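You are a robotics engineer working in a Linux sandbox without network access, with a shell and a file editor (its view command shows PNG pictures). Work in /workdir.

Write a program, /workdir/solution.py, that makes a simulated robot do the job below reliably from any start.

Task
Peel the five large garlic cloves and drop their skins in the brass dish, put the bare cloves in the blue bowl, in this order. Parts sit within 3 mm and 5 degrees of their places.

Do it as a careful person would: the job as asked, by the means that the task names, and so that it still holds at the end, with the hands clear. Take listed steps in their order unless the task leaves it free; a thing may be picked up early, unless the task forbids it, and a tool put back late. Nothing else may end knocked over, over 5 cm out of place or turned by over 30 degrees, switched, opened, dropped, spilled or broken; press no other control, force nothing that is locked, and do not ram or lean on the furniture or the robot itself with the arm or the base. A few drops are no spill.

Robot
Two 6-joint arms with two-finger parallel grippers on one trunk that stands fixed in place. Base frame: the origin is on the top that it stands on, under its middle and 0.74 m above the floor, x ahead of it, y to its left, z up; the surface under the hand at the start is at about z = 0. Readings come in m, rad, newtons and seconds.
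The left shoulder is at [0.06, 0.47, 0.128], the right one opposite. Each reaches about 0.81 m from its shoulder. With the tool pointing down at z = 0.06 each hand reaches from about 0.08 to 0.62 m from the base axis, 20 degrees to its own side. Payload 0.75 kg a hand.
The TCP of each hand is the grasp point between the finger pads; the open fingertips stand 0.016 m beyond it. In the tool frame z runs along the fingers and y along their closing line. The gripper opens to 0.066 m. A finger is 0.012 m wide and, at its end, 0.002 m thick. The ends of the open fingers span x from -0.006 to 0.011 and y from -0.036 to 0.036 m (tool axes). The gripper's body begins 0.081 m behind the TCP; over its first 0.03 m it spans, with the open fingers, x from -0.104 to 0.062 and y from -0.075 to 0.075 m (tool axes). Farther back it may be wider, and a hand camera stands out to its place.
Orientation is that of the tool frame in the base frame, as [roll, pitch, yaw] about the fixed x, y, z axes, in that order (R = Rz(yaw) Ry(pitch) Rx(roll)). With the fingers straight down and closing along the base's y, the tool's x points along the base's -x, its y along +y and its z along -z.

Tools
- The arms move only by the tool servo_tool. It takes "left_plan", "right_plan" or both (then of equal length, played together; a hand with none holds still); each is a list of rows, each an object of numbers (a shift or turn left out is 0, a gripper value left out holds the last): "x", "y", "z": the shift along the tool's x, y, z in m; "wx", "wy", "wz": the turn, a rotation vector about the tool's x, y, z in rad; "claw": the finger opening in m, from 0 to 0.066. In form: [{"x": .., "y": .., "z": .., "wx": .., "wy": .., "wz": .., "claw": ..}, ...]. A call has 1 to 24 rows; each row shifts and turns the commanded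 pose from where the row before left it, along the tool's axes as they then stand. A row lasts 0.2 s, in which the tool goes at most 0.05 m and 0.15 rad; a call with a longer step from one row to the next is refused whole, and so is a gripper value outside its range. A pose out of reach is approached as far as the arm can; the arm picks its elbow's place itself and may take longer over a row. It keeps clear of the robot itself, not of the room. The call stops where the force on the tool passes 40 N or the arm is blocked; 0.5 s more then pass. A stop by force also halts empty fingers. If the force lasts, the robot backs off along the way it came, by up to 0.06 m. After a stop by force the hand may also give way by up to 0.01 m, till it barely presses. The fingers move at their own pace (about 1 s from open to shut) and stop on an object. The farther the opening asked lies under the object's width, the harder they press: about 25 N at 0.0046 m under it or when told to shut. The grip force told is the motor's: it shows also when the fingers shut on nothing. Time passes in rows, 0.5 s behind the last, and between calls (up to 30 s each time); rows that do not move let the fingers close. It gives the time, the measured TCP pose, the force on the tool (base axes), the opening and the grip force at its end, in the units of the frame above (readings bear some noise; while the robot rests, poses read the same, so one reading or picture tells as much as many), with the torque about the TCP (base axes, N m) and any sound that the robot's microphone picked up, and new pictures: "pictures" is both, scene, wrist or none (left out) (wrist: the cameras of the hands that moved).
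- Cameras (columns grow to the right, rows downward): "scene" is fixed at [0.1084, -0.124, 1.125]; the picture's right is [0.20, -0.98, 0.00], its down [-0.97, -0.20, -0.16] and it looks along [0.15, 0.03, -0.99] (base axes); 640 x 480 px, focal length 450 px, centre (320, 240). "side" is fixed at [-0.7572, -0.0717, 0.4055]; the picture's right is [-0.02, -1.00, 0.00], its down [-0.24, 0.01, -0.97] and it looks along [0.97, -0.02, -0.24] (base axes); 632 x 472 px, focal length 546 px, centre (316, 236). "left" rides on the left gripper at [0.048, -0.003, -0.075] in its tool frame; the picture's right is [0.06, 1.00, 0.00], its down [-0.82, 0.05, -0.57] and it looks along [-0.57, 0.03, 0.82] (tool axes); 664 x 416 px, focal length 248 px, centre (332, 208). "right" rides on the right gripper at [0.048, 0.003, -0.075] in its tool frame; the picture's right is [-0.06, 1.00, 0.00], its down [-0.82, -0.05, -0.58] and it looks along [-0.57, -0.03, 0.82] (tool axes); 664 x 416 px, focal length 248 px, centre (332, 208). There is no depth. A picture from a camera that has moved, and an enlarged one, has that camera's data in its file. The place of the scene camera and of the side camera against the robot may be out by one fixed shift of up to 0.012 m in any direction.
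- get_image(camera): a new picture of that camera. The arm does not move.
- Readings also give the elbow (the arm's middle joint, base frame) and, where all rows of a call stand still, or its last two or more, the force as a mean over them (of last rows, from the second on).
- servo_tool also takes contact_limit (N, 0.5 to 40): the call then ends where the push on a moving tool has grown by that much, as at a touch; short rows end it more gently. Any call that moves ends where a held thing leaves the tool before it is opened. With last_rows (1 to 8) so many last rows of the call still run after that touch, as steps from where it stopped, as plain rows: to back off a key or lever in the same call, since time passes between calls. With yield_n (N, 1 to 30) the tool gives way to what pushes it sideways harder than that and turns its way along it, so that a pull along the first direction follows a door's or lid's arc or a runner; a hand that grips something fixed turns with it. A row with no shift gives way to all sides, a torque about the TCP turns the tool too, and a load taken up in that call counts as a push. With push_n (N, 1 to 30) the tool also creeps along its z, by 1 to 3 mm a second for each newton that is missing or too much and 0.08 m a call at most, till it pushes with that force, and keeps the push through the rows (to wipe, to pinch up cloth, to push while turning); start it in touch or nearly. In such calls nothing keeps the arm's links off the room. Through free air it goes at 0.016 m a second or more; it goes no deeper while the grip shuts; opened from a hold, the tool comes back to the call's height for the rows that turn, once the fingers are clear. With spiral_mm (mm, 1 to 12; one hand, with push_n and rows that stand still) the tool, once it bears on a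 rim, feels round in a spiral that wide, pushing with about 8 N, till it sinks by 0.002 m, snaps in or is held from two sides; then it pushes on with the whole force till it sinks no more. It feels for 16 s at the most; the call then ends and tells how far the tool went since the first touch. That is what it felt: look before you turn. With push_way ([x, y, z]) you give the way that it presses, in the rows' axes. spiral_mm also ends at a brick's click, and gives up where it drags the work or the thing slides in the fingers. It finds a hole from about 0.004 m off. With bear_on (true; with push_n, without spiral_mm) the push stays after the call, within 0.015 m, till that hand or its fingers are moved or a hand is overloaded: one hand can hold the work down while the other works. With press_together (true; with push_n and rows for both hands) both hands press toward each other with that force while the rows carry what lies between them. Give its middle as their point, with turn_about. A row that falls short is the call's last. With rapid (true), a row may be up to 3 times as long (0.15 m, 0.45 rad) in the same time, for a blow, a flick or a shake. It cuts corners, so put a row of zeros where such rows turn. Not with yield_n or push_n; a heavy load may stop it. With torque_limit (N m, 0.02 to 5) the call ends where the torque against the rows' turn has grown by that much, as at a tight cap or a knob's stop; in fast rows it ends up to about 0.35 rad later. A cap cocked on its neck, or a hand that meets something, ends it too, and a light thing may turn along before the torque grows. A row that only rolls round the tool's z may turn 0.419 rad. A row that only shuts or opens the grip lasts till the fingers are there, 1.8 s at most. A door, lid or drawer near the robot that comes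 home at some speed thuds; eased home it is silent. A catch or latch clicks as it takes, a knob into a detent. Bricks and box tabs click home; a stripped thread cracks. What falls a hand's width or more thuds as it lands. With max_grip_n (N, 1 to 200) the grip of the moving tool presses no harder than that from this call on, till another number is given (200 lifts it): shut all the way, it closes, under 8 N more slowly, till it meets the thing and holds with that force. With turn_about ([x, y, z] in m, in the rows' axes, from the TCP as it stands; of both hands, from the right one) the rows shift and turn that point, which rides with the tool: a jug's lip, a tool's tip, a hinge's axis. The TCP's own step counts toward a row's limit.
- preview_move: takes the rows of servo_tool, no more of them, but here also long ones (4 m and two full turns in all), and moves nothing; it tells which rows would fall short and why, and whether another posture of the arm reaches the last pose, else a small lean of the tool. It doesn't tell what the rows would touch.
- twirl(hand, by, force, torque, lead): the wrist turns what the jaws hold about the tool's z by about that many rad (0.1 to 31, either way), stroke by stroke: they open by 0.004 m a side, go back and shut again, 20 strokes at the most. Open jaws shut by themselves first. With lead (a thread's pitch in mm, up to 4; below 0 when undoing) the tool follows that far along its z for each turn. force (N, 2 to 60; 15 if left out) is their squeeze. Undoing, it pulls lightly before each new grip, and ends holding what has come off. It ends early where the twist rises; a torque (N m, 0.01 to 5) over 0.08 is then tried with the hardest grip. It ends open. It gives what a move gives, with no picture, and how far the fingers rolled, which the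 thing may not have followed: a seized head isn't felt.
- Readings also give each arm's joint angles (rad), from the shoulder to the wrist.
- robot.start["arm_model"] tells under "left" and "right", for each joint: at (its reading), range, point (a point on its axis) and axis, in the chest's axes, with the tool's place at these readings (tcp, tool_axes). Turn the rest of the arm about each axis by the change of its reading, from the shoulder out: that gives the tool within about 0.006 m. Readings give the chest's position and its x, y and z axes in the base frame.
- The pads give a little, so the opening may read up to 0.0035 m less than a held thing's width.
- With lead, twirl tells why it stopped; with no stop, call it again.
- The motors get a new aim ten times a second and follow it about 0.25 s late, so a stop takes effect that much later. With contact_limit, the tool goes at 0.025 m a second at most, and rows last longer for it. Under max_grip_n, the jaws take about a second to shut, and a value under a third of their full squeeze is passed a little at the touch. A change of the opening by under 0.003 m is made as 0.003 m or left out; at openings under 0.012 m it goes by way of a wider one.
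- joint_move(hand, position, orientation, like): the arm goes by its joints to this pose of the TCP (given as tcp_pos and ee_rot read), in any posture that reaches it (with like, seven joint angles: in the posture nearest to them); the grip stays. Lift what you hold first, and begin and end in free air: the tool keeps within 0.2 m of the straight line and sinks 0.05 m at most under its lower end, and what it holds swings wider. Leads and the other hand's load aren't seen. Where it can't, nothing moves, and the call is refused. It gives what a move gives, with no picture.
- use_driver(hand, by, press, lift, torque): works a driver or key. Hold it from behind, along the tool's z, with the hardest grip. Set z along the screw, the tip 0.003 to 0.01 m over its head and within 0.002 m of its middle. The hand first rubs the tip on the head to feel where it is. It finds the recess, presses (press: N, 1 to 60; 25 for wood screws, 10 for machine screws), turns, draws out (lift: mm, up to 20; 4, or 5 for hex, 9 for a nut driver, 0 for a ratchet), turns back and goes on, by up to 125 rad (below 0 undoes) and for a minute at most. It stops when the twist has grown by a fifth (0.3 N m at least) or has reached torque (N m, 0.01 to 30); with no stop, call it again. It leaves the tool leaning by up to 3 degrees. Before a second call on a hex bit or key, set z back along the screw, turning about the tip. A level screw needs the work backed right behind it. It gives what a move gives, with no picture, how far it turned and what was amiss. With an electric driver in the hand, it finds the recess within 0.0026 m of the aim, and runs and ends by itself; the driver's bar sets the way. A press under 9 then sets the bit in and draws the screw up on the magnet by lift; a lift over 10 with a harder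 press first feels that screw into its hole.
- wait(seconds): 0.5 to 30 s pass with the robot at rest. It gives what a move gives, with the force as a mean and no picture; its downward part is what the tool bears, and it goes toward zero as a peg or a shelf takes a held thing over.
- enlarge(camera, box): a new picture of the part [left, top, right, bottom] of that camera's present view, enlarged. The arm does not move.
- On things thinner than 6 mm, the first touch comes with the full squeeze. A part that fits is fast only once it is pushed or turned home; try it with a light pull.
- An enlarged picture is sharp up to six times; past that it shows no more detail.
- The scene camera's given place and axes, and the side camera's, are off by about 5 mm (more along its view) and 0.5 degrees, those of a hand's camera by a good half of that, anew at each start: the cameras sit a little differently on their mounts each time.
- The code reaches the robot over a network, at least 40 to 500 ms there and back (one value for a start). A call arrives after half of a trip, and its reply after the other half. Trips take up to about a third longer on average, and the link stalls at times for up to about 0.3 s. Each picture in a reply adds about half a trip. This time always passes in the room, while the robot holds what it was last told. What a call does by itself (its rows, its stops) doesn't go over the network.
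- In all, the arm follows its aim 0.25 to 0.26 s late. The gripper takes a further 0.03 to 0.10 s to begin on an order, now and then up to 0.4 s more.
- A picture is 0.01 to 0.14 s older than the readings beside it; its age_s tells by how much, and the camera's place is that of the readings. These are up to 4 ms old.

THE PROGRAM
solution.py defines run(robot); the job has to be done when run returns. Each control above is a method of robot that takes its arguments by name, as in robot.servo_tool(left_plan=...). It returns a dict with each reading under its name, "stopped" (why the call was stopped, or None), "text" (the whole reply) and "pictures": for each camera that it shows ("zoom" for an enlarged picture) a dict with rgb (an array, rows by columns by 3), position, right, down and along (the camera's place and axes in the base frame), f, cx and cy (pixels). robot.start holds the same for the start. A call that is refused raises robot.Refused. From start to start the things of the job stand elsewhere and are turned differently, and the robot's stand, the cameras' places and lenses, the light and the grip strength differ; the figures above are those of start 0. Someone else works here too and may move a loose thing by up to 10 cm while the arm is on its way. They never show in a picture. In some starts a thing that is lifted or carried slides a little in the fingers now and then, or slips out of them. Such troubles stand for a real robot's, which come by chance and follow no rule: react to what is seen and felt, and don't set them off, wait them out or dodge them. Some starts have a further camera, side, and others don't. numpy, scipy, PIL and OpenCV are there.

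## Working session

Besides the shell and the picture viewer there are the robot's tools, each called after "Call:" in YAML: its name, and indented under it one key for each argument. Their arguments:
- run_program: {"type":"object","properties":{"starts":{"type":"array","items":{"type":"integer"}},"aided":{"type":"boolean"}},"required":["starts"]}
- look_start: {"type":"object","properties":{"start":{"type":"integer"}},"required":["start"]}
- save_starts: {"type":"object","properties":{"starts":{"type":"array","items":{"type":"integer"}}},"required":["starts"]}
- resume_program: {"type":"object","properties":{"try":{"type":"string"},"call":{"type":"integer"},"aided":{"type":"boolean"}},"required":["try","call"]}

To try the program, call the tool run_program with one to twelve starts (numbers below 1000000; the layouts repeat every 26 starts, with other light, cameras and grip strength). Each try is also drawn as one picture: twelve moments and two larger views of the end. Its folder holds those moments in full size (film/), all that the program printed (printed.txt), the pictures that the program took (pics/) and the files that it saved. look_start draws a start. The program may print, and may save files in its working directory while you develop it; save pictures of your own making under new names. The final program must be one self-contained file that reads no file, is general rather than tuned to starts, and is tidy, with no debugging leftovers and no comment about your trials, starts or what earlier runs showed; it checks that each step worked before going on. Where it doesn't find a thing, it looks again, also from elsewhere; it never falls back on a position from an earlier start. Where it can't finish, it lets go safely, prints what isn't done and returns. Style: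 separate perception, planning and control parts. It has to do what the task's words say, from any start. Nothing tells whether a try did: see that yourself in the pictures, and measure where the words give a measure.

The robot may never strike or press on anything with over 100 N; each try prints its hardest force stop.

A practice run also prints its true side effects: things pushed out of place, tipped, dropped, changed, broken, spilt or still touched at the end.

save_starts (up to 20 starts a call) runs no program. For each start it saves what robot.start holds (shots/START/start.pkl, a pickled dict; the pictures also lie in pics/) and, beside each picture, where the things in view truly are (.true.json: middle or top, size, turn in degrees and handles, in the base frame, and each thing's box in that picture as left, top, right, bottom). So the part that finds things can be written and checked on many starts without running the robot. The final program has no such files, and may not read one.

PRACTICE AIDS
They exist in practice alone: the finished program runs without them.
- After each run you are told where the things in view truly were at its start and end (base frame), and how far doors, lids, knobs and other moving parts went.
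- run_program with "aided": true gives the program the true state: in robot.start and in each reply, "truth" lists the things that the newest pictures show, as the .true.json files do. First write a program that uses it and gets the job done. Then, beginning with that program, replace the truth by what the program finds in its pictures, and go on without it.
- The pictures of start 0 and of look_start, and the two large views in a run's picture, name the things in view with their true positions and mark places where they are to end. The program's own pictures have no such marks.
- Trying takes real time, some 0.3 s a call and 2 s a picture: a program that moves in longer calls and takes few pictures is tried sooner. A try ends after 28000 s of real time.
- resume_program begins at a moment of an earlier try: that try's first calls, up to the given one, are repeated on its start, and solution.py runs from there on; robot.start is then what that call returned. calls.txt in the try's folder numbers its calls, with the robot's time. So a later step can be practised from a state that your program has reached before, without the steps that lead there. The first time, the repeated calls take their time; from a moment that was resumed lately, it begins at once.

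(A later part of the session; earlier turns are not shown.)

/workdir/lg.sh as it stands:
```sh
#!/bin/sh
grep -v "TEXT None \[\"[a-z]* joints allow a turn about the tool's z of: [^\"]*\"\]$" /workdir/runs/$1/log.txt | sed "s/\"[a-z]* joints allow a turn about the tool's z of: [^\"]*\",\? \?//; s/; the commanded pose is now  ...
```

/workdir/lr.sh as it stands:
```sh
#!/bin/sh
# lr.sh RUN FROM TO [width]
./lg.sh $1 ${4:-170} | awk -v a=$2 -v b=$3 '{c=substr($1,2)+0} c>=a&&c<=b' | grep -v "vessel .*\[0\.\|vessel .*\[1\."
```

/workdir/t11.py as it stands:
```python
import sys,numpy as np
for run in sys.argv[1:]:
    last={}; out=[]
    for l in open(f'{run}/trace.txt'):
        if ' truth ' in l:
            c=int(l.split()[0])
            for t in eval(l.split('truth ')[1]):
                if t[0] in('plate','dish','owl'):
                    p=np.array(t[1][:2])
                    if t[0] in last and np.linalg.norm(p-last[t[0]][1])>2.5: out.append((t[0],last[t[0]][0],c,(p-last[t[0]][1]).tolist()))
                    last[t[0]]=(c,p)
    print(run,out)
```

```bash
cd /workdir; ./lr.sh 020_start0 1228 1302 200; grep -E "^(12[89][0-9]|1300) " runs/020_start0/trace.txt | cut -c1-220
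```

```text
[1228 1796s] >> pick bare clove[161.0, 210.0, 11.0]
[1228 1796s] grasp left  lean 0 az 75 open 35.0 intr [25.0, -66.5, -274.7]
[1230 1800s] pieces plate [('u', [166, 157], -83, 0.93), ('b', [120, 125], -105, 0.9), ('b', [156, 207], -105, 0.79)]
[1231 1800s] measure b ok mis 0.1 cov 0.95 moved [-0.0, 2.1, 3.8] [5.7, 1.2, -1.0]
[1232 1802s]   settle l 1 calls, off [0.9, -3.8, 0.9] [0.4, 0.6, -0.3] lag [2.2, 6.0, -3.0] F [1.3, -1.5, 2.5]
[1233 1802s] measure b ok mis 0.1 cov 0.96 moved [-0.8, 0.8, -1.7] [-1.7, -0.2, -0.1]
[1234 1804s]   settle l 1 calls, off [1.4, -0.7, 1.1] [0.1, 0.4, -0.2] lag [2.5, 4.5, -1.9] F [0.0, -0.4, 3.4]
[1235 1804s] measure b ok mis 0.1 cov 0.96 moved [-0.2, 1.4, 0.2] [11.5, -1.7, 0.8]
[1235 1804s]   settle l 0 calls, off [2.8, -1.1, 2.0] [0.1, 0.4, -0.2] lag [2.5, 4.5, -1.9] F [0.0, -0.4, 3.4]
[1245 1814s]   settle l 3 calls, off [-0.7, 0.4, -0.8] [-0.1, -0.4, 0.1] lag [0.4, 8.4, -7.4] F [0.3, 0.4, -4.6]
[1245 1814s]   touch l 10 calls, moved [-0.4, 0.8, -9.1] floor 5.3 F [0.3, 0.4, -4.6]
[1246 1814s] measure b ok mis 0.2 cov 0.96 moved [-0.3, 0.0, -0.6] [0.2, -0.4, -0.2]
[1247 1817s]   grip l 0.017 11.6 at [155.0, 211.3, 21.7] q [1.22, -0.0, 2.34, 0.0, 0.81, -0.62]
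[1249 1820s] >> put left blue bowl
[1251 1822s] vessel blue bowl [236.0, -78.0] [72 41] [0 5]
[1254 1827s]   settle l 2 calls, off [-1.7, 0.2, -2.9] [-0.3, -0.1, -0.1] lag [-5.1, 4.1, -7.9] F [-3.7, 10.6, -0.5]
[1256 1829s]   settle l 2 calls, off [-0.4, -1.4, -0.8] [0.1, 0.0, 0.4] lag [-3.8, 6.0, -9.7] F [-2.7, 9.1, 0.0]
[1260 1836s] >> survey
[1261 1836s] vessel plate [134.0, 182.0] [92 97] [1 3]
[1261 1836s] vessel blue bowl [240.0, -64.0] [100  97] [0 3]
[1261 1836s] vessel brass dish [122.0, -240.0] [ 98 100] [1 0]
[1262 1836s] pieces plate [('b', [105, 186], -105, 0.86), ('b', [126, 133], -112, 0.85), ('u', [174, 159], -68, 0.72)]
[1263 1836s] pieces blue  [('b', [246, -77], -98, 0.67)]
[1264 1836s] pieces brass [('s', [119, -267], 'up', 0.83), ('s', [126, -242], 'up', 0.77), ('s', [103, -245], 'up', 0.76), ('s', [120, -218], 'up', 0.76)]
[1265 1836s] pieces open  []
[1266 1836s] pieces open  [('b', [126, 135], -112, 0.8), ('u', [173, 160], -60, 0.67)]
[1267 1836s] pieces open  [('b', [104, 185], -112, 0.83), ('b', [127, 134], -105, 0.79), ('u', [174, 159], -68, 0.7)]
[1268 1836s] pieces open  [('b', [105, 185], -105, 0.81), ('b', [127, 135], -105, 0.8), ('u', [174, 160], -68, 0.69)]
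[1269 1836s] pieces open  []
[1270 1836s] pieces open  []
[1271 1836s] pieces open  [('u', [174, 160], -68, 0.71)]
[1272 1836s] pieces open  []
[1272 1836s] >> pick bare clove[105.0, 186.0, 11.0]
[1272 1836s] grasp left  lean 0 az 75 open 35.0 intr [25.0, -66.2, -241.4]
[1274 1843s] pieces plate [('b', [120, 126], -105, 0.96), ('b', [97, 181], -112, 0.91)]
[1275 1843s] measure b ok mis 0.1 cov 0.94 moved [0.7, 2.6, 6.1] [-1.3, -13.4, 3.2]
[1276 1846s]   settle l 1 calls, off [2.3, -0.1, 2.0] [0.1, 0.1, -0.2] lag [1.8, 7.5, -3.7] F [-0.2, 2.1, 2.3]
[1277 1846s] measure b ok mis 0.1 cov 0.95 moved [-0.9, 0.0, -2.3] [-0.8, -1.3, 0.2]
[1278 1847s]   settle l 1 calls, off [1.9, -0.7, 1.3] [0.2, 0.3, -0.3] lag [2.0, 5.4, -2.4] F [1.6, -0.7, 3.4]
[1279 1847s] measure b ok mis 0.1 cov 0.94 moved [0.3, 0.8, -0.8] [-3.6, -2.0, -0.6]
[1279 1847s]   settle l 0 calls, off [2.8, -0.6, 3.3] [0.2, 0.3, -0.3] lag [2.0, 5.4, -2.4] F [1.6, -0.7, 3.4]
[1290 1859s]   settle l 4 calls, off [-0.6, 1.0, -0.5] [0.3, -0.2, -0.1] lag [1.5, 10.0, -10.3] F [0.5, -1.6, -3.7]
[1290 1859s]   touch l 11 calls, moved [-1.0, 0.3, -9.9] floor 5.9 F [0.5, -1.6, -3.7]
[1291 1859s] measure b ok mis 0.1 cov 0.93 moved [-0.0, 0.6, -0.2] [-0.5, -0.2, 0.0]
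[1292 1861s]   grip l 0.0177 10.6 at [96.5, 183.1, 24.2] q [1.45, 0.02, 2.3, -0.01, 0.82, -0.38]
[1294 1864s] >> put left blue bowl
[1296 1868s] PRINT Could not put a piece down: a pose is out of the left arm's reach
[1297 1869s] >> put left blue bowl
[1299 1871s] PRINT Could not put a piece down: a pose is out of the left arm's reach
[1300 1873s] >> put left open counter
[1302 1878s]   settle l 1 calls, off [-0.1, 2.1, -1.4] [0.1, -0.1, -0.1] lag [-6.6, 2.9, -8.8] F [-7.8, 9.6, 0.2]
1280 1848.6 left rows 2 [98.1, 185.1, 29.6] F [-0.1, -0.6, 3.6] gap 0.035 0.1 q [1.44, 0.0, 0.0, 2.29, -0.0, 0.84, -0.4]
1281 1849.6 left rows 2 [98.0, 185.3, 27.8] F [-0.1, -1.4, 3.8] gap 0.035 0.1 q [1.44, 0.01, 0.0, 2.29, -0.0, 0.84, -0.4]
1282 1850.6 left rows 2 [97.9, 184.9, 26.3] F [-0.1, -0.6, 3.1] gap 0.035 0.0 q [1.44, 0.02, 0.0, 2.29, -0.0, 0.83, -0.4]
1283 1851.7 left rows 2 [98.2, 184.1, 24.4] F [-0.3, -0.9, 2.6] gap 0.035 0.1 q [1.44, 0.02, 0.0, 2.29, -0.0, 0.82, -0.4]
1284 1852.7 left rows 2 [98.3, 184.1, 22.1] F [-0.2, -1.1, 3.7] gap 0.035 0.0 q [1.44, 0.03, 0.0, 2.29, -0.0, 0.82, -0.4]
1285 1853.7 left rows 2 [97.9, 184.3, 21.5] F [-1.4, 2.5, 11.1] gap 0.035 0.0 q [1.44, 0.03, 0.0, 2.3, -0.0, 0.81, -0.4]
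1286 1854.7 left rows 2 [98.0, 184.3, 21.5] F [0.8, -1.9, 2.6] gap 0.035 0.0 q [1.44, 0.03, 0.0, 2.3, -0.0, 0.81, -0.4]
1287 1855.7 left rows 2 [98.1, 185.6, 21.6] F [-0.1, -0.5, -1.6] gap 0.035 0.1 q [1.44, 0.03, 0.0, 2.3, -0.0, 0.82, -0.4]
1288 1856.7 left rows 2 [98.0, 185.8, 21.7] F [0.7, -1.6, -2.1] gap 0.0354 0.5 q [1.44, 0.03, 0.0, 2.3, 0.0, 0.82, -0.4]
1289 1857.7 left rows 2 [98.0, 185.8, 21.7] F [0.5, -4.0, -2.4] gap 0.035 0.0 q [1.44, 0.03, 0.0, 2.3, 0.0, 0.82, -0.4]
1290 1858.7 left rows 2 [97.1, 185.1, 22.6] F [0.5, -1.6, -3.7] gap 0.035 0.1 q [1.45, 0.02, 0.0, 2.3, -0.01, 0.82, -0.38]
1291 truth [('clove', [134, -265, 11], 101.0, 95), ('clove', [168, 162, 22], -132.0, 68), ('clove', [131, -251, 9], 28.0, 101), ('clove', [130, -219, 9], 71.0, 101), ('clove', [107, -255, 9], 24.0, 101), ('garli', [102, 
1292 1861.2 left rows 3 [96.5, 183.1, 24.2] F [0.9, -1.3, -0.4] gap 0.0177 10.6 q [1.45, 0.02, 0.0, 2.3, -0.01, 0.82, -0.38]
1293 1863.0 left rows 6 [96.6, 185.8, 115.4] F [1.0, -0.6, -4.7] gap 0.0177 10.3 q [1.45, -0.16, 0.0, 2.14, -0.01, 1.16, -0.38]
1294 1864.2 left rows 3 [96.6, 185.8, 115.4] F [0.4, -0.9, -3.9] gap 0.0177 10.7 q [1.45, -0.16, 0.0, 2.14, -0.01, 1.16, -0.38]
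1295 1866.7 left rows 9 [358.5, 282.8, 116.4] F [-5.0, 3.3, -0.7] gap 0.0177 10.9 q [0.56, 0.04, 0.0, 1.9, -0.01, 1.2, -0.39]
1296 1868.0 left rows 4 [359.0, 283.7, 116.3] F [-3.2, 2.1, 0.8] gap 0.0177 10.5 q [0.56, 0.05, 0.0, 1.9, -0.01, 1.2, 0.0]
1297 1869.3 left rows 3 [359.0, 283.7, 116.3] F [-4.0, 2.0, 0.0] gap 0.0177 10.5 q [0.56, 0.05, 0.0, 1.9, -0.01, 1.2, 0.0]
1298 1870.3 left rows 2 [359.0, 283.7, 116.3] F [-3.1, 2.1, -0.3] gap 0.0177 10.5 q [0.56, 0.05, 0.0, 1.9, -0.01, 1.2, 0.0]
1299 1871.3 left rows 2 [359.0, 283.7, 116.3] F [-4.1, 3.1, -0.2] gap 0.0177 11.0 q [0.56, 0.05, 0.0, 1.9, -0.01, 1.2, 0.0]
1300 1872.6 left rows 3 [359.0, 283.7, 116.3] F [-3.9, 1.4, 0.0] gap 0.0177 10.5 q [0.56, 0.05, 0.0, 1.9, -0.01, 1.2, 0.0]
```

```bash
cd /workdir; ./lr.sh 020_start0 500 730 200 | grep -v "pieces open" | head -120
```

```text
[509 702s] >> pick unpeeled clove[243.0, 36.0, 8.0]
[509 702s] grasp left  lean 30 az -120 open 36.0 intr [-27.3, 0.5, -230.2]
[512 705s] measure u REJECT mis 0.1 cov 0.63 moved [1.1, 1.9, 9.0] [-4.1, 0.5, 3.0]
[512 705s] PRINT Trying again: the unpeeled clove was lost from sight
[513 709s] >> survey
[514 709s] vessel plate [134.0, 182.0] [94 97] [0 3]
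[514 709s] vessel blue bowl [240.0, -54.0] [100  97] [0 3]
[514 709s] vessel brass dish [122.0, -240.0] [ 98 100] [1 0]
[515 709s] pieces plate [('b', [161, 210], -105, 0.88), ('b', [105, 186], -105, 0.86), ('b', [174, 157], -112, 0.85), ('b', [126, 133], -112, 0.85)]
[516 709s] pieces blue  []
[517 709s] pieces brass [('s', [119, -267], 'up', 0.83), ('s', [103, -245], 'up', 0.77), ('s', [126, -242], 'up', 0.77), ('s', [120, -218], 'up', 0.76)]
[525 709s] >> search_views 
[548 758s] >> pick unpeeled clove[244.0, 35.0, 8.0]
[548 758s] grasp left  lean 30 az 69 open 38.4 intr [-33.7, -2.8, -191.7]
[551 761s] measure u REJECT mis 0.2 cov 0.32 moved [-0.7, -3.3, -4.0] [-2.0, -3.1, 2.4]
[551 761s] PRINT Trying again: the unpeeled clove was lost from sight
[552 765s] >> survey
[553 765s] vessel plate [134.0, 182.0] [94 97] [0 3]
[553 765s] vessel blue bowl [240.0, -54.0] [100  97] [0 3]
[553 765s] vessel brass dish [122.0, -240.0] [ 98 100] [1 0]
[554 765s] pieces plate [('b', [161, 210], -105, 0.88), ('b', [105, 186], -105, 0.86), ('b', [173, 156], -112, 0.85), ('b', [126, 133], -112, 0.85)]
[555 765s] pieces blue  []
[556 765s] pieces brass [('s', [119, -267], 'up', 0.83), ('s', [126, -242], 'up', 0.77), ('s', [103, -245], 'up', 0.76), ('s', [120, -218], 'up', 0.76)]
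[564 765s] >> search_views 
[586 809s] >> pick unpeeled clove[243.0, 34.0, 8.0]
[586 809s] grasp left  lean 36 az 112 open 66.0 intr [-26.2, -5.4, -172.7]
[589 812s] measure u ok mis 0.2 cov 0.88 moved [0.5, -1.4, -2.2] [-2.0, -7.4, -4.2]
[590 816s]   settle l 1 calls, off [-3.1, -0.6, -1.6] [-0.1, -0.7, -0.1] lag [0.4, 8.4, -2.2] F [-1.6, 5.4, 2.1]
[591 816s] measure u ok mis 0.2 cov 0.92 moved [-1.2, 3.9, -0.0] [2.8, 1.0, -0.0]
[592 817s]   settle l 1 calls, off [-0.5, 1.4, 0.9] [-0.1, 0.2, 0.1] lag [-1.2, 8.7, -1.7] F [-3.0, 5.0, 2.9]
[593 817s] measure u ok mis 0.2 cov 0.95 moved [-0.1, 0.2, 0.1] [6.7, 0.5, -2.3]
[593 817s]   settle l 0 calls, off [-2.9, 1.3, 3.8] [-0.1, 0.2, 0.1] lag [-1.2, 8.7, -1.7] F [-3.0, 5.0, 2.9]
[604 829s]   settle l 6 calls, off [-1.0, 1.1, -0.2] [-0.1, -0.2, 0.3] lag [-1.5, 5.0, -8.6] F [3.4, -4.8, -5.5]
[604 829s]   touch l 11 calls, moved [-0.4, -2.7, -2.8] floor 6.2 F [3.4, -4.8, -5.5]
[605 829s] measure u ok mis 0.2 cov 0.97 moved [0.4, -0.2, -0.2] [1.1, 0.2, 0.2]
[606 835s]   grip l 0.0207 11.7 at [232.4, 35.4, 26.4] q [1.2, 0.27, 2.09, -0.13, 0.15, 0.16]
[608 838s] >> put left plate
[609 839s] CHAOS drop unpeeled clove [189.9, 123.4, 121.6]
[610 840s] PRINT Could not put a piece down: TEST drop unpeeled clove
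[611 843s] >> survey
[612 843s] vessel plate [134.0, 182.0] [91 96] [1 4]
[612 843s] vessel blue bowl [240.0, -64.0] [100  97] [0 3]
[612 843s] vessel brass dish [122.0, -240.0] [ 98 100] [1 0]
[613 843s] pieces plate [('b', [161, 210], -105, 0.88), ('b', [105, 186], -105, 0.86), ('b', [126, 133], -112, 0.85), ('u', [174, 159], -68, 0.71)]
[614 843s] pieces blue  []
[615 843s] pieces brass [('s', [119, -267], 'up', 0.83), ('s', [103, -245], 'up', 0.77), ('s', [126, -242], 'up', 0.77), ('s', [120, -218], 'up', 0.76)]
[623 843s] >> search_views 
[657 909s] >> pick unpeeled clove[174.0, 159.0, 11.0]
[657 909s] grasp left root lean 0 az -68 open 34.0 intr [24.5, -92.9, -260.3]
[660 917s] pieces plate [('b', [119, 130], -112, 0.89), ('b', [155, 208], -105, 0.88), ('u', [168, 155], -75, 0.73)]
[663 928s] pieces plate [('b', [155, 207], -105, 0.93), ('b', [119, 131], -120, 0.9), ('u', [168, 156], -83, 0.74)]
[664 928s] measure u REJECT mis 1.1 cov 0.59 moved [3.7, -12.6, 35.8] [-25.5, 2.0, 2.4]
[664 928s] PRINT Trying again: the unpeeled clove was lost from sight
[665 931s] >> survey
[666 931s] vessel plate [134.0, 182.0] [91 97] [1 3]
[666 931s] vessel blue bowl [240.0, -64.0] [100  97] [0 3]
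[666 931s] vessel brass dish [122.0, -240.0] [ 98 100] [1 0]
[667 931s] pieces plate [('b', [161, 210], -105, 0.88), ('b', [105, 186], -105, 0.86), ('u', [180, 147], 120, 0.79), ('b', [126, 133], -112, 0.85)]
[668 931s] pieces blue  []
[669 931s] pieces brass [('s', [119, -267], 'up', 0.83), ('s', [126, -242], 'up', 0.79), ('s', [103, -245], 'up', 0.76), ('s', [120, -218], 'up', 0.76)]
[677 931s] >> search_views 
[712 1001s] >> pick unpeeled clove[180.0, 147.0, 11.0]
[712 1001s] grasp left root lean 0 az 120 open 34.0 intr [24.5, -36.5, -182.8]
[714 1004s] pieces plate [('u', [168, 160], -75, 0.82), ('b', [120, 130], -112, 0.92), ('b', [98, 182], -112, 0.92), ('b', [155, 209], -105, 0.89)]
[716 1009s] pieces plate [('b', [155, 208], -105, 0.93), ('b', [119, 130], -112, 0.87), ('u', [169, 154], -75, 0.75), ('b', [97, 180], -112, 0.7)]
[717 1009s] measure u REJECT mis 1.1 cov 0.58 moved [3.4, -11.5, 42.8] [-24.0, 3.9, -4.7]
[717 1009s] PRINT Trying again: the unpeeled clove was lost from sight
[718 1013s] >> survey
[719 1013s] vessel plate [134.0, 182.0] [91 97] [1 3]
[719 1013s] vessel blue bowl [240.0, -64.0] [100  97] [0 3]
[719 1013s] vessel brass dish [122.0, -240.0] [ 98 100] [1 0]
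[720 1013s] pieces plate [('b', [161, 210], -105, 0.88), ('b', [105, 186], -105, 0.86), ('u', [180, 147], 120, 0.79), ('b', [126, 133], -112, 0.85)]
[721 1013s] pieces blue  []
[722 1013s] pieces brass [('s', [119, -267], 'up', 0.83), ('s', [126, -242], 'up', 0.77), ('s', [103, -245], 'up', 0.76), ('s', [120, -218], 'up', 0.75)]
[730 1013s] >> search_views 
```

```bash
cd /workdir; for s in 3 5 20 4; do echo == $s; grep -E "PRINT|CHAOS|grasp|TEXT [^N]|heard" runs/020_start$s/log.txt | grep -v "heard: pop" | cut -c1-150 | head -90; done; python t11.py runs/020_start3 runs/020_start20 runs/020_start5 2>&1 | head -60
```

```text
== 3
[8 3s] grasp left root lean 0 az 0 open 34.0 intr [24.5, -98.3, -312.7]
[27 30s] CHAOS drop unpeeled clove [302.4, 168.6, 123.1]
[28 31s] TEXT None ["left joints allow a turn about the tool's z of: [2.443, -3.491]", 'heard: thud']
[28 31s] PRINT Trying again: TEST drop unpeeled clove
[33 34s] grasp left root lean 0 az -90 open 34.0 intr [24.5, -71.6, -290.7]
[94 110s] grasp left root lean 0 az -142 open 34.0 intr [24.5, -36.5, -251.9]
[114 134s] CHAOS drop unpeeled clove [241.0, 161.0, 125.2]
[115 136s] TEXT None ["left joints allow a turn about the tool's z of: [4.887, -1.047]", 'heard: thud']
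[115 136s] PRINT Trying again: TEST drop unpeeled clove
[120 138s] grasp left root lean 0 az -135 open 34.0 intr [24.5, -36.5, -245.3]
[179 213s] CHAOS stale plate [22.9, -82.0, 0.0]
[193 228s] grasp left root lean 0 az 135 open 34.0 intr [24.5, -36.5, -257.4]
[240 292s] CHAOS stale plate [47.2, 0.2, 0.0]
[255 308s] grasp left root lean 0 az 68 open 34.0 intr [24.5, -66.4, -302.9]
[288 356s] CHAOS drop skin [369.9, -206.3, 124.3]
[289 357s] PRINT Could not put a piece down: TEST drop skin
[292 362s] CHAOS drop bare clove [265.8, 165.4, 130.0]
[293 364s] PRINT Could not put a piece down: TEST drop bare clove
[303 366s] grasp right  lean 0 az -90 open 35.6 intr [-189.2, -28.0, -106.9]
[342 417s] grasp left root lean 0 az 98 open 34.0 intr [24.5, -36.5, -259.5]
[364 446s] TEXT stopped in row 1 (left hand): the held thing left the tool; the commanded pose is now the measured one ["left joints allow a turn abou
[364 446s] PRINT Trying again: the left hand stopped: stopped in row 1 (left hand): the held thing left the tool; the commanded pose is now the measur
[370 450s] grasp left root lean 0 az 142 open 34.0 intr [18.2, -68.6, -314.3]
[382 466s] TEXT stopped in row 4 (left hand): the held thing left the tool; the commanded pose is now the measured one ["left joints allow a turn abou
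[382 466s] PRINT Trying again: the left hand stopped: stopped in row 4 (left hand): the held thing left the tool; the commanded pose is now the measur
[388 470s] grasp left root lean 0 az 165 open 34.0 intr [18.0, -94.0, -331.2]
[406 491s] TEXT stopped in row 3 (left hand): the held thing left the tool; the commanded pose is now the measured one ["left joints allow a turn abou
[406 491s] PRINT Trying again: the left hand stopped: stopped in row 3 (left hand): the held thing left the tool; the commanded pose is now the measur
[412 495s] grasp left root lean 0 az 165 open 34.0 intr [17.5, -89.7, -326.7]
[426 513s] TEXT stopped in row 4 (left hand): the held thing left the tool; the commanded pose is now the measured one ["left joints allow a turn abou
[426 513s] PRINT Trying again: the left hand stopped: stopped in row 4 (left hand): the held thing left the tool; the commanded pose is now the measur
[432 517s] grasp left root lean 0 az -165 open 34.0 intr [24.4, -77.2, -300.2]
[449 538s] TEXT stopped in row 3 (left hand): the held thing left the tool; the commanded pose is now the measured one ["left joints allow a turn abou
[449 538s] PRINT Trying again: the left hand stopped: stopped in row 3 (left hand): the held thing left the tool; the commanded pose is now the measur
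[455 542s] grasp left root lean 0 az -135 open 34.0 intr [22.2, -71.2, -296.5]
[472 563s] PRINT Trying again: the fingers missed the unpeeled clove
[521 634s] grasp left root lean 0 az -120 open 34.0 intr [24.5, -70.0, -293.7]
[533 650s] PRINT Trying again: the fingers missed the unpeeled clove
[539 654s] grasp left root lean 0 az -98 open 34.0 intr [24.5, -78.2, -284.0]
[545 662s] PRINT Trying again: the unpeeled clove was lost from sight
[551 667s] grasp left root lean 0 az -98 open 34.0 intr [24.5, -79.2, -285.0]
[557 675s] PRINT Trying again: the unpeeled clove was lost from sight
[563 680s] grasp left root lean 0 az -98 open 34.0 intr [24.5, -78.2, -284.0]
[569 688s] PRINT Trying again: the unpeeled clove was lost from sight
[575 692s] grasp left  lean 0 az 82 open 35.1 intr [25.0, -36.0, -227.3]
[579 702s] PRINT Trying again: the unpeeled clove was lost from sight
[584 705s] grasp left root lean 0 az -98 open 34.0 intr [24.5, -77.2, -283.0]
[589 714s] PRINT Trying again: the unpeeled clove was lost from sight
[595 718s] grasp left  lean 0 az 128 open 43.5 intr [22.9, -36.0, -219.0]
[599 727s] PRINT Trying again: the unpeeled clove was lost from sight
[604 730s] grasp left  lean 0 az 172 open 35.0 intr [25.0, -36.0, -252.1]
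[644 776s] grasp left  lean 0 az 135 open 35.0 intr [25.0, -11.4, -228.9]
[684 823s] grasp left  lean 0 az 180 open 35.0 intr [25.0, -49.8, -280.8]
[728 873s] grasp left  lean 0 az 128 open 35.0 intr [25.0, -65.6, -298.3]
[772 928s] PRINT Not done: one unpeeled clove is left near [0.23 0.15].
[772 928s] PRINT Not confirmed: 4 of 5 skins are made out in the brass dish.
[772 928s] PRINT Not confirmed: 4 of 5 bare cloves are made out in the blue bowl.
== 5
[8 3s] grasp left root lean 0 az -75 open 34.0 intr [24.5, -92.3, -273.6]
[36 41s] CHAOS stale brass dish [53.2, -77.2, 0.0]
[59 70s] grasp left root lean 0 az 15 open 34.0 intr [24.5, -116.9, -295.4]
[117 155s] grasp left root lean 0 az -128 open 34.0 intr [24.5, -74.3, -236.3]
[192 246s] grasp left root lean 0 az 150 open 34.0 intr [24.5, -75.9, -243.8]
[252 326s] grasp left root lean 0 az 83 open 34.0 intr [24.5, -94.3, -289.2]
[310 413s] grasp left  lean 0 az 68 open 35.0 intr [25.0, -71.5, -273.4]
[346 458s] grasp left  lean 0 az 82 open 35.0 intr [25.0, -36.0, -233.1]
[372 488s] CHAOS drop bare clove [295.9, 248.6, 116.2]
[373 490s] PRINT Could not put a piece down: TEST drop bare clove
[382 492s] grasp left  lean 0 az 68 open 35.0 intr [25.0, -86.7, -231.9]
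[406 524s] PRINT Could not put a piece down: a pose is out of the left arm's reach
[409 527s] PRINT Could not put a piece down: a pose is out of the left arm's reach
[427 544s] grasp left  lean 0 az 15 open 35.0 intr [25.0, -149.1, -326.4]
[449 575s] PRINT Could not put a piece down: a pose is out of the left arm's reach
[452 578s] PRINT Could not put a piece down: a pose is out of the left arm's reach
[470 594s] grasp left  lean 0 az 68 open 35.0 intr [25.0, -37.3, -195.3]
[495 627s] PRINT Could not put a piece down: a pose is out of the left arm's reach
[498 630s] PRINT Could not put a piece down: a pose is out of the left arm's reach
[516 647s] grasp left  lean 0 az 105 open 35.0 intr [-77.0, -30.0, -269.1]
[546 684s] PRINT Could not put a piece down: a pose is out of the left arm's reach
[549 687s] PRINT Could not put a piece down: a pose is out of the left arm's reach
[567 703s] grasp right  lean 0 az 135 open 35.0 intr [-285.8, -30.5, -161.2]
[612 753s] grasp right  lean 12 az -135 open 34.9 intr [-227.8, -2.5, -204.6]
[656 802s] grasp left  lean 12 az -157 open 35.2 intr [-136.8, -65.6, -291.6]
[685 839s] PRINT Could not put a piece down: a pose is out of the left arm's reach
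[688 842s] PRINT Could not put a piece down: a pose is out of the left arm's reach
[690 846s] CHAOS drop bare clove [385.3, 58.5, 112.1]
[691 847s] PRINT Could not put a piece down: TEST drop bare clove
[702 850s] grasp left  lean 12 az 127 open 35.1 intr [-159.1, -97.9, -333.2]
[731 889s] PRINT Could not put a piece down: a pose is out of the left arm's reach
[734 892s] PRINT Could not put a piece down: a pose is out of the left arm's reach
[752 908s] grasp right  lean 12 az -52 open 35.2 intr [-239.9, -24.3, -240.6]
[800 963s] grasp right  lean 0 az -60 open 35.0 intr [-223.6, -30.0, -217.5]
[849 1016s] grasp left  lean 0 az 135 open 35.0 intr [-162.0, -90.7, -334.9]
[882 1056s] PRINT Could not put a piece down: a pose is out of the left arm's reach
[885 1059s] PRINT Could not put a piece down: a pose is out of the left arm's reach
[902 1075s] grasp right  lean 0 az -90 open 35.0 intr [-228.4, -30.3, -181.2]
[926 1105s] PRINT Could not put a piece down: the right hand can't reach the place for the bare clove
[927 1107s] PRINT Could not put a piece down: the right hand can't reach the place for the bare clove
[928 1109s] PRINT Could not put a piece down: the right hand can't reach the place for the bare clove
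[942 1119s] TEXT None ["right joints allow a turn about the tool's z of: [4.887, -1.222]", 'heard: thud']
[958 1145s] PRINT Could not put a piece down: the right hand can't reach the place for the bare clove
[959 1147s] PRINT Could not put a piece down: the right hand can't reach the place for the bare clove
[960 1149s] PRINT Could not put a piece down: the right hand can't reach the place for the bare clove
[961 1152s] grasp left  lean 0 az 150 open 35.0 intr [-164.4, -31.5, -278.0]
[990 1187s] PRINT Could not put a piece down: the right hand did not get where it was sent
[992 1190s] PRINT Could not put a piece down: the right hand did not get where it was sent
[994 1193s] PRINT Could not put a piece down: the right hand did not get where it was sent
[995 1196s] CHAOS drop bare clove [370.5, -393.1, 183.6]
[996 1197s] PRINT Trying again: TEST drop bare clove
[1018 1215s] grasp right  lean 0 az -150 open 35.0 intr [-494.1, -228.8, -145.8]
[1053 1255s] grasp right  lean 12 az 150 open 35.2 intr [-247.9, -20.9, -191.5]
[1106 1312s] grasp left  lean 0 az 82 open 35.0 intr [-176.6, -50.7, -288.4]
[1136 1352s] PRINT Could not put a piece down: a pose is out of the left arm's reach
[1139 1355s] PRINT Could not put a piece down: a pose is out of the left arm's reach
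[1156 1370s] grasp left  lean 0 az 150 open 35.0 intr [-162.0, -39.5, -286.7]
[1186 1410s] PRINT Could not put a piece down: a pose is out of the left arm's reach
[1189 1413s] PRINT Could not put a piece down: a pose is out of the left arm's reach
[1191 1416s] CHAOS drop bare clove [367.0, 170.1, 112.6]
[1192 1417s] TEXT None ["left joints allow a turn about the tool's z of: [5.061, -0.873]", 'heard: thud']
[1192 1417s] PRINT Could not put a piece down: TEST drop bare clove
[1204 1420s] grasp left  lean 12 az -157 open 34.6 intr [-160.4, -66.9, -282.6]
[1235 1461s] PRINT Could not put a piece down: a pose is out of the left arm's reach
[1238 1464s] PRINT Could not put a piece down: a pose is out of the left arm's reach
[1257 1480s] grasp right  lean 0 az 150 open 35.0 intr [-279.9, -52.3, -199.2]
[1297 1524s] grasp right  lean 0 az 83 open 35.0 intr [-214.6, -30.0, -167.1]
[1349 1580s] grasp left  lean 12 az 173 open 34.7 intr [-178.0, -61.2, -301.8]
[1399 1633s] grasp left  lean 0 az 75 open 35.0 intr [-162.0, -30.0, -269.5]
[1436 1681s] TEXT None ["left joints allow a turn about the tool's z of: [2.443, -3.491]", 'heard: thud']
[1450 1686s] grasp left  lean 0 az 128 open 35.0 intr [-133.4, -91.3, -328.9]
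[1481 1726s] PRINT Could not put a piece down: a pose is out of the left arm's reach
[1484 1729s] PRINT Could not put a piece down: a pose is out of the left arm's reach
[1501 1745s] grasp right  lean 0 az -158 open 35.0 intr [-247.1, -30.0, -229.8]
[1550 1800s] grasp left  lean 15 az -143 open 34.7 intr [-168.9, -129.2, -364.8]
[1581 1842s] PRINT Could not put a piece down: a pose is out of the left arm's reach
[1584 1845s] PRINT Could not put a piece down: a pose is out of the left arm's reach
[1601 1860s] grasp right  lean 0 az -98 open 35.0 intr [-226.4, -43.6, -195.3]
[1642 1906s] grasp left  lean 0 az -90 open 35.0 intr [-170.0, -75.8, -316.2]
[1695 1965s] PRINT Done: 5 of 5 skins are made out in the brass dish.
[1695 1965s] PRINT Done: 5 of 5 bare cloves are made out in the blue bowl.
== 20
[8 4s] grasp left root lean 0 az -68 open 34.0 intr [24.5, -66.1, -255.6]
[47 62s] CHAOS stale plate [-37.2, -42.3, 0.0]
[61 77s] grasp left root lean 0 az 23 open 34.0 intr [24.5, -92.5, -267.7]
[115 160s] grasp left root lean 0 az -120 open 34.0 intr [24.5, -36.5, -231.0]
[177 241s] grasp left root lean 0 az 158 open 34.0 intr [24.5, -36.5, -236.9]
[190 262s] CHAOS drop unpeeled clove [194.0, 136.2, 124.9]
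[191 263s] TEXT None ["left joints allow a turn about the tool's z of: [4.538, -1.571]", 'heard: thud']
[191 263s] PRINT Trying again: TEST drop unpeeled clove
[196 266s] grasp left root lean 0 az -173 open 34.0 intr [24.5, -0.1, -183.3]
[208 284s] TEXT stopped in row 4 (left hand): the held thing left the tool; the commanded pose is now the measured one ["left joints allow a turn abou
[208 284s] PRINT Trying again: the left hand stopped: stopped in row 4 (left hand): the held thing left the tool; the commanded pose is now the measur
[214 289s] grasp left root lean 0 az 83 open 34.0 intr [24.5, -76.8, -295.2]
[275 376s] grasp left root lean 0 az 128 open 34.0 intr [21.6, -36.5, -152.9]
[341 466s] grasp left  lean 0 az 165 open 35.0 intr [25.0, -103.7, -334.6]
[363 497s] PRINT Could not put a piece down: a pose is out of the left arm's reach
[366 501s] PRINT Could not put a piece down: a pose is out of the left arm's reach
[383 518s] grasp left  lean 0 az 82 open 35.0 intr [25.0, -56.9, -264.6]
[429 573s] grasp left  lean 0 az 68 open 35.0 intr [25.0, -36.0, -202.0]
[456 612s] PRINT Could not put a piece down: a pose is out of the left arm's reach
[459 616s] PRINT Could not put a piece down: a pose is out of the left arm's reach
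[476 632s] grasp left  lean 0 az 68 open 35.0 intr [25.0, -69.1, -295.4]
[500 671s] PRINT Could not put a piece down: a pose is out of the left arm's reach
[503 674s] PRINT Could not put a piece down: a pose is out of the left arm's reach
[520 691s] grasp left  lean 0 az 82 open 35.0 intr [25.0, -36.0, -244.6]
[548 732s] PRINT Could not put a piece down: a pose is out of the left arm's reach
[551 735s] PRINT Could not put a piece down: a pose is out of the left arm's reach
[553 738s] CHAOS drop bare clove [378.9, 213.3, 118.4]
[554 740s] TEXT None ["left joints allow a turn about the tool's z of: [3.316, -2.793]", 'heard: thud']
[554 740s] PRINT Could not put a piece down: TEST drop bare clove
[566 742s] grasp right  lean 0 az -142 open 35.0 intr [-241.1, -59.8, -226.3]
[620 804s] grasp right  lean 0 az -158 open 35.0 intr [-184.2, -43.1, -228.5]
[650 843s] CHAOS drop bare clove [395.8, 10.6, 98.4]
[651 844s] PRINT Could not put a piece down: TEST drop bare clove
[664 849s] grasp right  lean 0 az -158 open 35.0 intr [-219.4, -30.0, -189.9]
[714 904s] grasp left  lean 24 az -85 open 35.2 intr [-145.2, -103.9, -294.9]
[743 942s] CHAOS stale blue bowl [59.8, 56.9, 0.0]
[744 944s] CHAOS drop bare clove [340.2, 20.8, 159.0]
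[745 945s] TEXT None ["left joints allow a turn about the tool's z of: [5.585, -0.349]", 'heard: thud']
[745 945s] PRINT Could not put a piece down: TEST drop bare clove
[757 948s] grasp left  lean 0 az 83 open 35.0 intr [-24.2, -70.2, -294.3]
[786 991s] PRINT Could not put a piece down: a pose is out of the left arm's reach
[789 995s] PRINT Could not put a piece down: a pose is out of the left arm's reach
[808 1012s] grasp right  lean 0 az -158 open 35.0 intr [-217.3, -49.3, -224.3]
[851 1059s] grasp left  lean 12 az -179 open 34.6 intr [-143.0, -91.4, -291.8]
[879 1098s] PRINT Could not put a piece down: a pose is out of the left arm's reach
[882 1102s] PRINT Could not put a piece down: a pose is out of the left arm's reach
[900 1119s] grasp left  lean 0 az -150 open 35.0 intr [-117.5, -80.9, -287.3]
[932 1161s] PRINT Could not put a piece down: a pose is out of the left arm's reach
[935 1165s] PRINT Could not put a piece down: a pose is out of the left arm's reach
[953 1181s] grasp right  lean 0 az 135 open 35.0 intr [-240.5, -48.1, -200.6]
[996 1228s] grasp left  lean 0 az 158 open 35.0 intr [-129.3, -46.1, -272.0]
[1040 1278s] grasp right  lean 0 az -135 open 35.0 intr [-182.9, -30.0, -211.3]
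[1095 1339s] grasp left  lean 0 az 60 open 35.0 intr [-137.0, -59.2, -287.3]
[1138 1393s] grasp left  lean 0 az 83 open 35.0 intr [-112.1, -30.0, -238.8]
[1183 1450s] grasp left  lean 0 az 68 open 35.0 intr [-127.1, -150.2, -382.8]
[1216 1502s] PRINT Could not put a piece down: a pose is out of the left arm's reach
[1219 1505s] PRINT Could not put a piece down: a pose is out of the left arm's reach
[1236 1522s] grasp right  lean 0 az -75 open 35.0 intr [-174.2, -47.1, -215.6]
[1283 1574s] grasp left  lean 0 az 128 open 35.0 intr [-144.2, -107.7, -323.0]
[1311 1614s] PRINT Could not put a piece down: a pose is out of the left arm's reach
[1314 1618s] PRINT Could not put a piece down: a pose is out of the left arm's reach
[1332 1635s] grasp right  lean 0 az -75 open 35.0 intr [-172.8, -46.5, -214.8]
[1377 1684s] grasp left  lean 0 az 105 open 35.0 intr [-137.0, -93.0, -288.5]
[1427 1743s] PRINT Done: 5 of 5 skins are made out in the brass dish.
[1427 1743s] PRINT Done: 5 of 5 bare cloves are made out in the blue bowl.
== 4
[8 4s] grasp left root lean 0 az -112 open 34.0 intr [24.5, -36.5, -258.0]
[62 76s] grasp left root lean 0 az -60 open 34.0 intr [24.5, -37.4, -263.1]
[103 135s] CHAOS drop bare clove [303.7, 304.5, 130.1]
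[104 136s] TEXT None ["left joints allow a turn about the tool's z of: [5.585, -0.524]", 'heard: thud']
[104 136s] PRINT Could not put a piece down: TEST drop bare clove
[109 138s] grasp left root lean 0 az 165 open 34.0 intr [24.5, -36.5, -260.5]
[138 183s] CHAOS stale brass dish [-5.8, 60.3, 0.0]
[152 204s] CHAOS drop bare clove [331.0, 288.9, 122.3]
[153 205s] TEXT None ["left joints allow a turn about the tool's z of: [5.061, -0.873]", 'heard: thud']
[153 205s] PRINT Could not put a piece down: TEST drop bare clove
[161 207s] grasp left root lean 0 az 30 open 34.0 intr [24.5, -57.4, -265.9]
[206 281s] CHAOS stale plate [65.9, 4.0, 0.0]
[225 299s] grasp left root lean 0 az 98 open 34.0 intr [24.5, -62.1, -263.7]
[282 382s] grasp left  lean 0 az 112 open 35.0 intr [25.0, -36.0, -182.3]
[305 414s] CHAOS drop bare clove [234.5, 174.3, 159.7]
[306 416s] TEXT None ["left joints allow a turn about the tool's z of: [2.443, -3.491]", 'heard: thud']
[306 416s] PRINT Could not put a piece down: TEST drop bare clove
[354 490s] grasp left  lean 0 az 105 open 35.0 intr [25.0, -36.0, -204.0]
[391 524s] grasp left  lean 0 az 112 open 35.0 intr [25.0, -51.2, -257.1]
[430 564s] grasp left  lean 0 az 142 open 35.0 intr [25.0, -42.6, -289.6]
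[472 607s] grasp left  lean 0 az 68 open 35.0 intr [-33.5, -32.4, -275.7]
[520 664s] PRINT Done: 5 of 5 skins are made out in the brass dish.
[520 664s] PRINT Not confirmed: 4 of 5 bare cloves are made out in the blue bowl.
runs/020_start3 [('plate', 353, 360, [-3, -4]), ('plate', 363, 367, [-9, -32]), ('plate', 380, 385, [-2, -14]), ('plate', 405, 409, [-4, -12]), ('plate', 424, 429, [22, -23]), ('plate', 448, 452, [31, -13]), ('plate', 470, 475, [21, -6]), ('plate', 531, 536, [36, 22])]
runs/020_start20 [('plate', 206, 211, [6, 20])]
runs/020_start5 []
```

```bash
cd /workdir; ./lr.sh 020_start3 338 430 190 | grep -v "pieces open\|vessel"; grep -E "^(35[3-9]|36[0-5]) " runs/020_start3/trace.txt | cut -c1-420; ls runs/020_start3 | grep -E "d03[4-8].*jpg" | tr '\n' ' '
```

```text
[338 417s] >> survey
[340 417s] pieces plate [('b', [236, 159], -112, 0.93), ('u', [307, 192], 98, 0.87), ('b', [225, 192], -90, 0.87), ('b', [167, 188], -98, 0.86), ('b', [282, 177], -158, 0.79)]
[341 417s] pieces blue  []
[342 417s] pieces brass [('s', [100, -246], 'up', 0.83), ('s', [98, -206], 'up', 0.79), ('s', [123, -223], 'up', 0.79), ('s', [137, -245], 'up', 0.77)]
[342 417s] >> pick unpeeled clove[307.0, 192.0, 11.0]
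[342 417s] grasp left root lean 0 az 98 open 34.0 intr [24.5, -36.5, -259.5]
[345 426s] pieces plate [('b', [162, 181], -98, 0.92), ('u', [309, 198], 105, 0.88), ('b', [283, 178], -158, 0.84), ('b', [225, 190], -83, 0.86), ('b', [240, 159], -105, 0.79)]
[346 426s] measure u ok mis 0.2 cov 0.96 moved [0.3, 0.7, 4.9] [-12.4, -2.2, 1.7]
[348 430s]   settle l 2 calls, off [0.7, -0.5, -0.8] [0.1, -0.0, 0.0] lag [3.9, 2.0, 1.8] F [0.3, -0.9, 2.9]
[349 430s] measure u ok mis 0.1 cov 0.97 moved [3.6, 0.7, 0.1] [5.4, -0.1, 0.7]
[352 433s]   settle l 3 calls, off [2.1, 1.9, 9.4] [-0.0, 0.2, 0.2] lag [1.1, -5.0, 5.2] F [-2.2, -0.5, 7.8]
[353 433s] measure u ok mis 0.1 cov 0.96 moved [2.1, 4.9, 0.6] [-13.2, -1.5, 1.7]
[359 440s]   settle l 6 calls, off [0.1, -0.0, 0.5] [0.1, 0.1, -0.0] lag [1.2, 1.9, -7.7] F [4.4, -4.9, -3.3]
[360 440s] measure u ok mis 0.1 cov 0.98 moved [-2.0, -0.0, -0.6] [2.0, 3.9, -0.0]
[362 442s]   settle l 2 calls, off [0.0, -1.0, 0.5] [0.3, 0.1, 0.1] lag [3.8, 2.9, -6.7] F [4.2, -4.4, -2.5]
[363 442s] measure u ok mis 0.1 cov 0.97 moved [0.2, 0.4, 0.0] [-0.1, 1.1, 0.2]
[364 446s] TEXT stopped in row 1 (left hand): the held thing left the tool ['stopped in row 1 (left hand): the held thing left the tool']
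[364 446s] PRINT Trying again: the left hand stopped: stopped in row 1 (left hand): the held thing left the tool
[366 450s] >> survey
[368 450s] pieces plate [('u', [289, 206], 142, 0.89), ('b', [235, 130], -90, 0.89), ('b', [213, 158], -75, 0.91), ('b', [161, 142], -90, 0.88), ('b', [267, 156], 53, 0.93)]
[369 450s] pieces blue  []
[370 450s] pieces brass [('s', [100, -246], 'up', 0.83), ('s', [124, -224], 'up', 0.8), ('s', [98, -206], 'up', 0.79), ('s', [137, -245], 'up', 0.77)]
[370 450s] >> pick unpeeled clove[289.0, 206.0, 11.0]
[370 450s] grasp left root lean 0 az 142 open 34.0 intr [18.2, -68.6, -314.3]
[372 454s] pieces plate [('u', [291, 211], 150, 0.93), ('b', [271, 161], 60, 0.95), ('b', [162, 134], -90, 0.88), ('b', [241, 131], -83, 0.84), ('b', [216, 158], -75, 0.81)]
[373 454s] measure u ok mis 0.2 cov 0.91 moved [-1.5, 0.7, 3.7] [-17.2, 6.0, -8.2]
[375 458s]   settle l 2 calls, off [0.6, -0.1, -0.5] [-0.1, 0.2, 0.1] lag [1.3, -1.9, 3.6] F [0.1, -0.7, 2.2]
[376 458s] measure u ok mis 0.2 cov 0.92 moved [5.0, -1.1, 1.4] [1.3, 0.2, 0.7]
[377 460s]   settle l 1 calls, off [-0.3, -0.1, 1.5] [-0.0, -0.4, -0.4] lag [1.2, -1.7, 5.1] F [0.3, -0.9, 2.8]
[378 460s] measure u ok mis 0.2 cov 0.92 moved [1.6, 0.2, 0.0] [-1.0, -0.2, 0.3]
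[379 461s]   settle l 1 calls, off [0.6, 0.9, -0.7] [0.1, 0.0, -0.0] lag [1.1, -2.8, 4.5] F [1.1, -1.1, 3.0]
[380 461s] measure u ok mis 0.3 cov 0.92 moved [0.2, -0.1, 0.2] [-1.7, 0.4, 0.2]
[381 464s]   grip l 0.0125 10.7 at [310.4, 201.4, 24.9] q [0.82, 0.24, 1.98, -0.01, 0.92, 0.14]
[382 466s] TEXT stopped in row 4 (left hand): the held thing left the tool ['stopped in row 4 (left hand): the held thing left the tool']
[382 466s] PRINT Trying again: the left hand stopped: stopped in row 4 (left hand): the held thing left the tool
[384 470s] >> survey
[386 470s] pieces plate [('u', [270, 213], 165, 0.91), ('b', [212, 145], -68, 0.88), ('b', [237, 118], -83, 0.89), ('b', [163, 122], -83, 0.88), ('b', [266, 149], 60, 0.92)]
[387 470s] pieces blue  []
[388 470s] pieces brass [('s', [100, -246], 'up', 0.83), ('s', [98, -206], 'up', 0.79), ('s', [123, -223], 'up', 0.79), ('s', [137, -245], 'up', 0.77)]
[388 470s] >> pick unpeeled clove[270.0, 213.0, 11.0]
[388 470s] grasp left root lean 0 az 165 open 34.0 intr [18.0, -94.0, -331.2]
[390 474s] pieces plate [('u', [272, 218], 172, 0.87), ('b', [271, 155], 60, 0.99), ('b', [244, 122], -83, 0.84), ('b', [217, 147], -68, 0.84)]
[391 474s] measure u ok mis 0.1 cov 0.93 moved [-1.2, 0.5, 3.6] [2.5, 7.5, -8.0]
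[393 478s]   settle l 2 calls, off [0.4, 0.5, -0.9] [-0.1, 0.3, -0.1] lag [1.1, -2.6, 4.0] F [0.7, -0.9, 3.1]
[394 478s] measure u ok mis 0.1 cov 0.93 moved [4.5, -1.0, 2.0] [1.2, -0.2, 0.5]
[395 480s]   settle l 1 calls, off [-0.9, 1.3, -0.6] [0.0, 0.1, -0.4] lag [-0.1, -3.6, 3.4] F [1.0, -0.5, 2.9]
[396 480s] measure u ok mis 0.1 cov 0.94 moved [1.5, 0.1, -0.3] [2.2, 0.6, 0.2]
[404 488s]   settle l 8 calls, off [0.0, 0.2, -0.4] [-0.1, -0.1, 0.1] lag [-2.0, 2.2, -4.5] F [3.9, -3.1, -2.8]
[405 488s] measure u ok mis 0.1 cov 0.93 moved [-0.1, -0.7, 0.2] [0.1, -1.4, 0.4]
[406 491s] TEXT stopped in row 3 (left hand): the held thing left the tool ['stopped in row 3 (left hand): the held thing left the tool']
[406 491s] PRINT Trying again: the left hand stopped: stopped in row 3 (left hand): the held thing left the tool
[408 495s] >> survey
[410 495s] pieces plate [('b', [208, 132], -68, 0.91), ('b', [233, 107], -83, 0.92), ('b', [160, 108], -83, 0.91), ('b', [262, 138], 60, 0.91), ('u', [257, 212], 165, 0.95)]
[411 495s] pieces blue  []
[412 495s] pieces brass [('s', [100, -246], 'up', 0.83), ('s', [98, -206], 'up', 0.8), ('s', [123, -223], 'up', 0.79), ('s', [137, -245], 'up', 0.77)]
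[412 495s] >> pick unpeeled clove[257.0, 212.0, 11.0]
[412 495s] grasp left root lean 0 az 165 open 34.0 intr [17.5, -89.7, -326.7]
[414 499s] pieces plate [('b', [267, 146], 60, 0.92), ('b', [241, 112], -83, 0.84), ('b', [213, 134], -68, 0.86), ('b', [166, 105], -83, 0.66), ('u', [257, 219], 172, 0.91)]
[415 499s] measure u ok mis 0.2 cov 0.91 moved [-0.4, -1.3, 3.9] [-16.6, 4.5, -4.7]
[417 503s]   settle l 2 calls, off [0.6, 0.5, 0.1] [-0.2, 0.1, 0.1] lag [2.3, -3.1, 4.5] F [0.6, 0.0, 2.3]
[418 503s] measure u ok mis 0.2 cov 0.92 moved [4.9, -1.1, 1.7] [1.3, 0.4, 0.8]
[419 505s]   settle l 1 calls, off [-1.8, 1.1, 0.4] [0.3, 0.1, -0.3] lag [0.3, -3.8, 4.9] F [1.2, -1.0, 3.2]
[420 505s] measure u ok mis 0.2 cov 0.92 moved [1.8, 0.2, -0.5] [-2.1, -0.7, -0.1]
[423 508s]   settle l 3 calls, off [-0.0, -0.2, -0.5] [0.1, -0.1, 0.2] lag [2.6, -2.6, 3.1] F [0.8, -0.3, 1.4]
[424 508s] measure u ok mis 0.2 cov 0.92 moved [0.4, -0.4, 0.6] [0.8, -0.2, 0.3]
[425 512s]   grip l 0.0066 11.5 at [278.2, 213.4, 25.7] q [0.87, 0.16, 2.1, 0.0, 0.89, 0.64]
[426 513s] TEXT stopped in row 4 (left hand): the held thing left the tool ['stopped in row 4 (left hand): the held thing left the tool']
[426 513s] PRINT Trying again: the left hand stopped: stopped in row 4 (left hand): the held thing left the tool
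[428 517s] >> survey
[430 517s] pieces plate [('b', [231, 107], -53, 0.91), ('b', [262, 92], -68, 0.92), ('b', [284, 130], 75, 0.96), ('b', [194, 72], -68, 0.88), ('u', [237, 203], -165, 0.9)]
353 truth [('clove', [147, -249, 23], 74.0, 0), ('clove', [109, -252, 23], 104.0, 0), ('clove', [132, -228, 23], 43.0, 0), ('clove', [312, 209, 11], -160.0, 97), ('clove', [105, -210, 23], 58.0, 0), ('garli', [175, 186, 11], -5.0, 104), ('garli', [244, 157, 11], -19.0, 102), ('garli', [232, 190, 11], -5.0, 102), ('garli', [318, 195, 12], -160.0, 97), ('garli', [296, 177, 14], -79.0, 76), ('plate', [231, 199, 7], -116
354 434.8 left rows 3 [324.1, 193.6, 21.5] F [1.3, 0.0, 3.7] gap 0.0339 0.0 q [0.81, 0.29, 0.0, 1.91, -0.01, 0.96, -0.41]
355 435.8 left rows 2 [324.0, 193.1, 21.0] F [4.7, -1.9, 5.3] gap 0.0338 0.2 q [0.81, 0.29, 0.0, 1.91, -0.01, 0.95, -0.41]
356 436.9 left rows 2 [318.5, 186.9, 21.3] F [6.8, -5.0, -1.2] gap 0.0339 0.3 q [0.83, 0.29, 0.0, 1.92, 0.0, 0.94, -0.41]
357 437.9 left rows 2 [317.9, 187.4, 22.2] F [3.3, -3.9, -3.5] gap 0.0339 0.6 q [0.83, 0.29, 0.0, 1.92, 0.0, 0.95, -0.4]
358 438.9 left rows 2 [319.3, 186.8, 25.4] F [4.7, -4.3, -3.7] gap 0.0339 0.0 q [0.83, 0.28, 0.0, 1.92, 0.0, 0.95, -0.4]
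359 439.9 left rows 2 [320.8, 188.1, 25.5] F [4.4, -4.9, -3.3] gap 0.0339 0.1 q [0.83, 0.28, 0.0, 1.92, -0.0, 0.95, -0.4]
360 truth [('clove', [147, -249, 23], 74.0, 0), ('clove', [109, -252, 23], 104.0, 0), ('clove', [132, -228, 23], 43.0, 0), ('clove', [310, 210, 9], -162.0, 101), ('clove', [105, -210, 23], 58.0, 0), ('garli', [171, 184, 11], -6.0, 104), ('garli', [240, 154, 11], -20.0, 102), ('garli', [228, 187, 11], -5.0, 102), ('garli', [315, 195, 12], -162.0, 101), ('garli', [278, 170, 12], -62.0, 84), ('plate', [228, 195, 7], -11
361 441.2 left rows 2 [320.0, 188.8, 25.4] F [5.1, -6.2, -2.7] gap 0.0339 0.1 q [0.83, 0.28, 0.0, 1.92, -0.0, 0.94, -0.42]
362 442.2 left rows 2 [319.4, 188.4, 25.3] F [4.2, -4.4, -2.5] gap 0.0339 0.0 q [0.83, 0.28, 0.0, 1.92, -0.0, 0.94, -0.42]
363 truth [('clove', [147, -249, 23], 74.0, 0), ('clove', [109, -252, 23], 104.0, 0), ('clove', [132, -228, 23], 43.0, 0), ('clove', [310, 210, 9], -162.0, 101), ('clove', [105, -210, 23], 58.0, 0), ('garli', [171, 184, 11], -6.0, 104), ('garli', [240, 154, 11], -20.0, 102), ('garli', [228, 187, 11], -5.0, 102), ('garli', [315, 195, 12], -162.0, 101), ('garli', [278, 170, 12], -62.0, 84), ('plate', [228, 195, 7], -11
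364 445.7 left rows 3 [318.7, 187.9, 30.5] F [-0.5, 0.7, -0.7] gap 0.0 23.8 q [0.83, 0.26, 0.0, 1.92, 0.0, 0.95, -0.42]
365 447.5 left rows 6 [315.5, 191.1, 118.9] F [1.3, -0.6, -4.7] gap 0.0 24.0 q [0.83, 0.13, 0.0, 1.78, 0.0, 1.25, -0.42]
d0340_p.jpg d0341_p.jpg d0342_p.jpg d0345_p.jpg d0346_m.jpg d0349_m.jpg d0353_m.jpg d0360_m.jpg d0363_m.jpg d0368_p.jpg d0369_p.jpg d0370_p.jpg d0372_p.jpg d0373_m.jpg d0376_m.jpg d0378_m.jpg d0380_m.jpg d0386_p.jpg d0387_p.jpg d0388_p.jpg 
```

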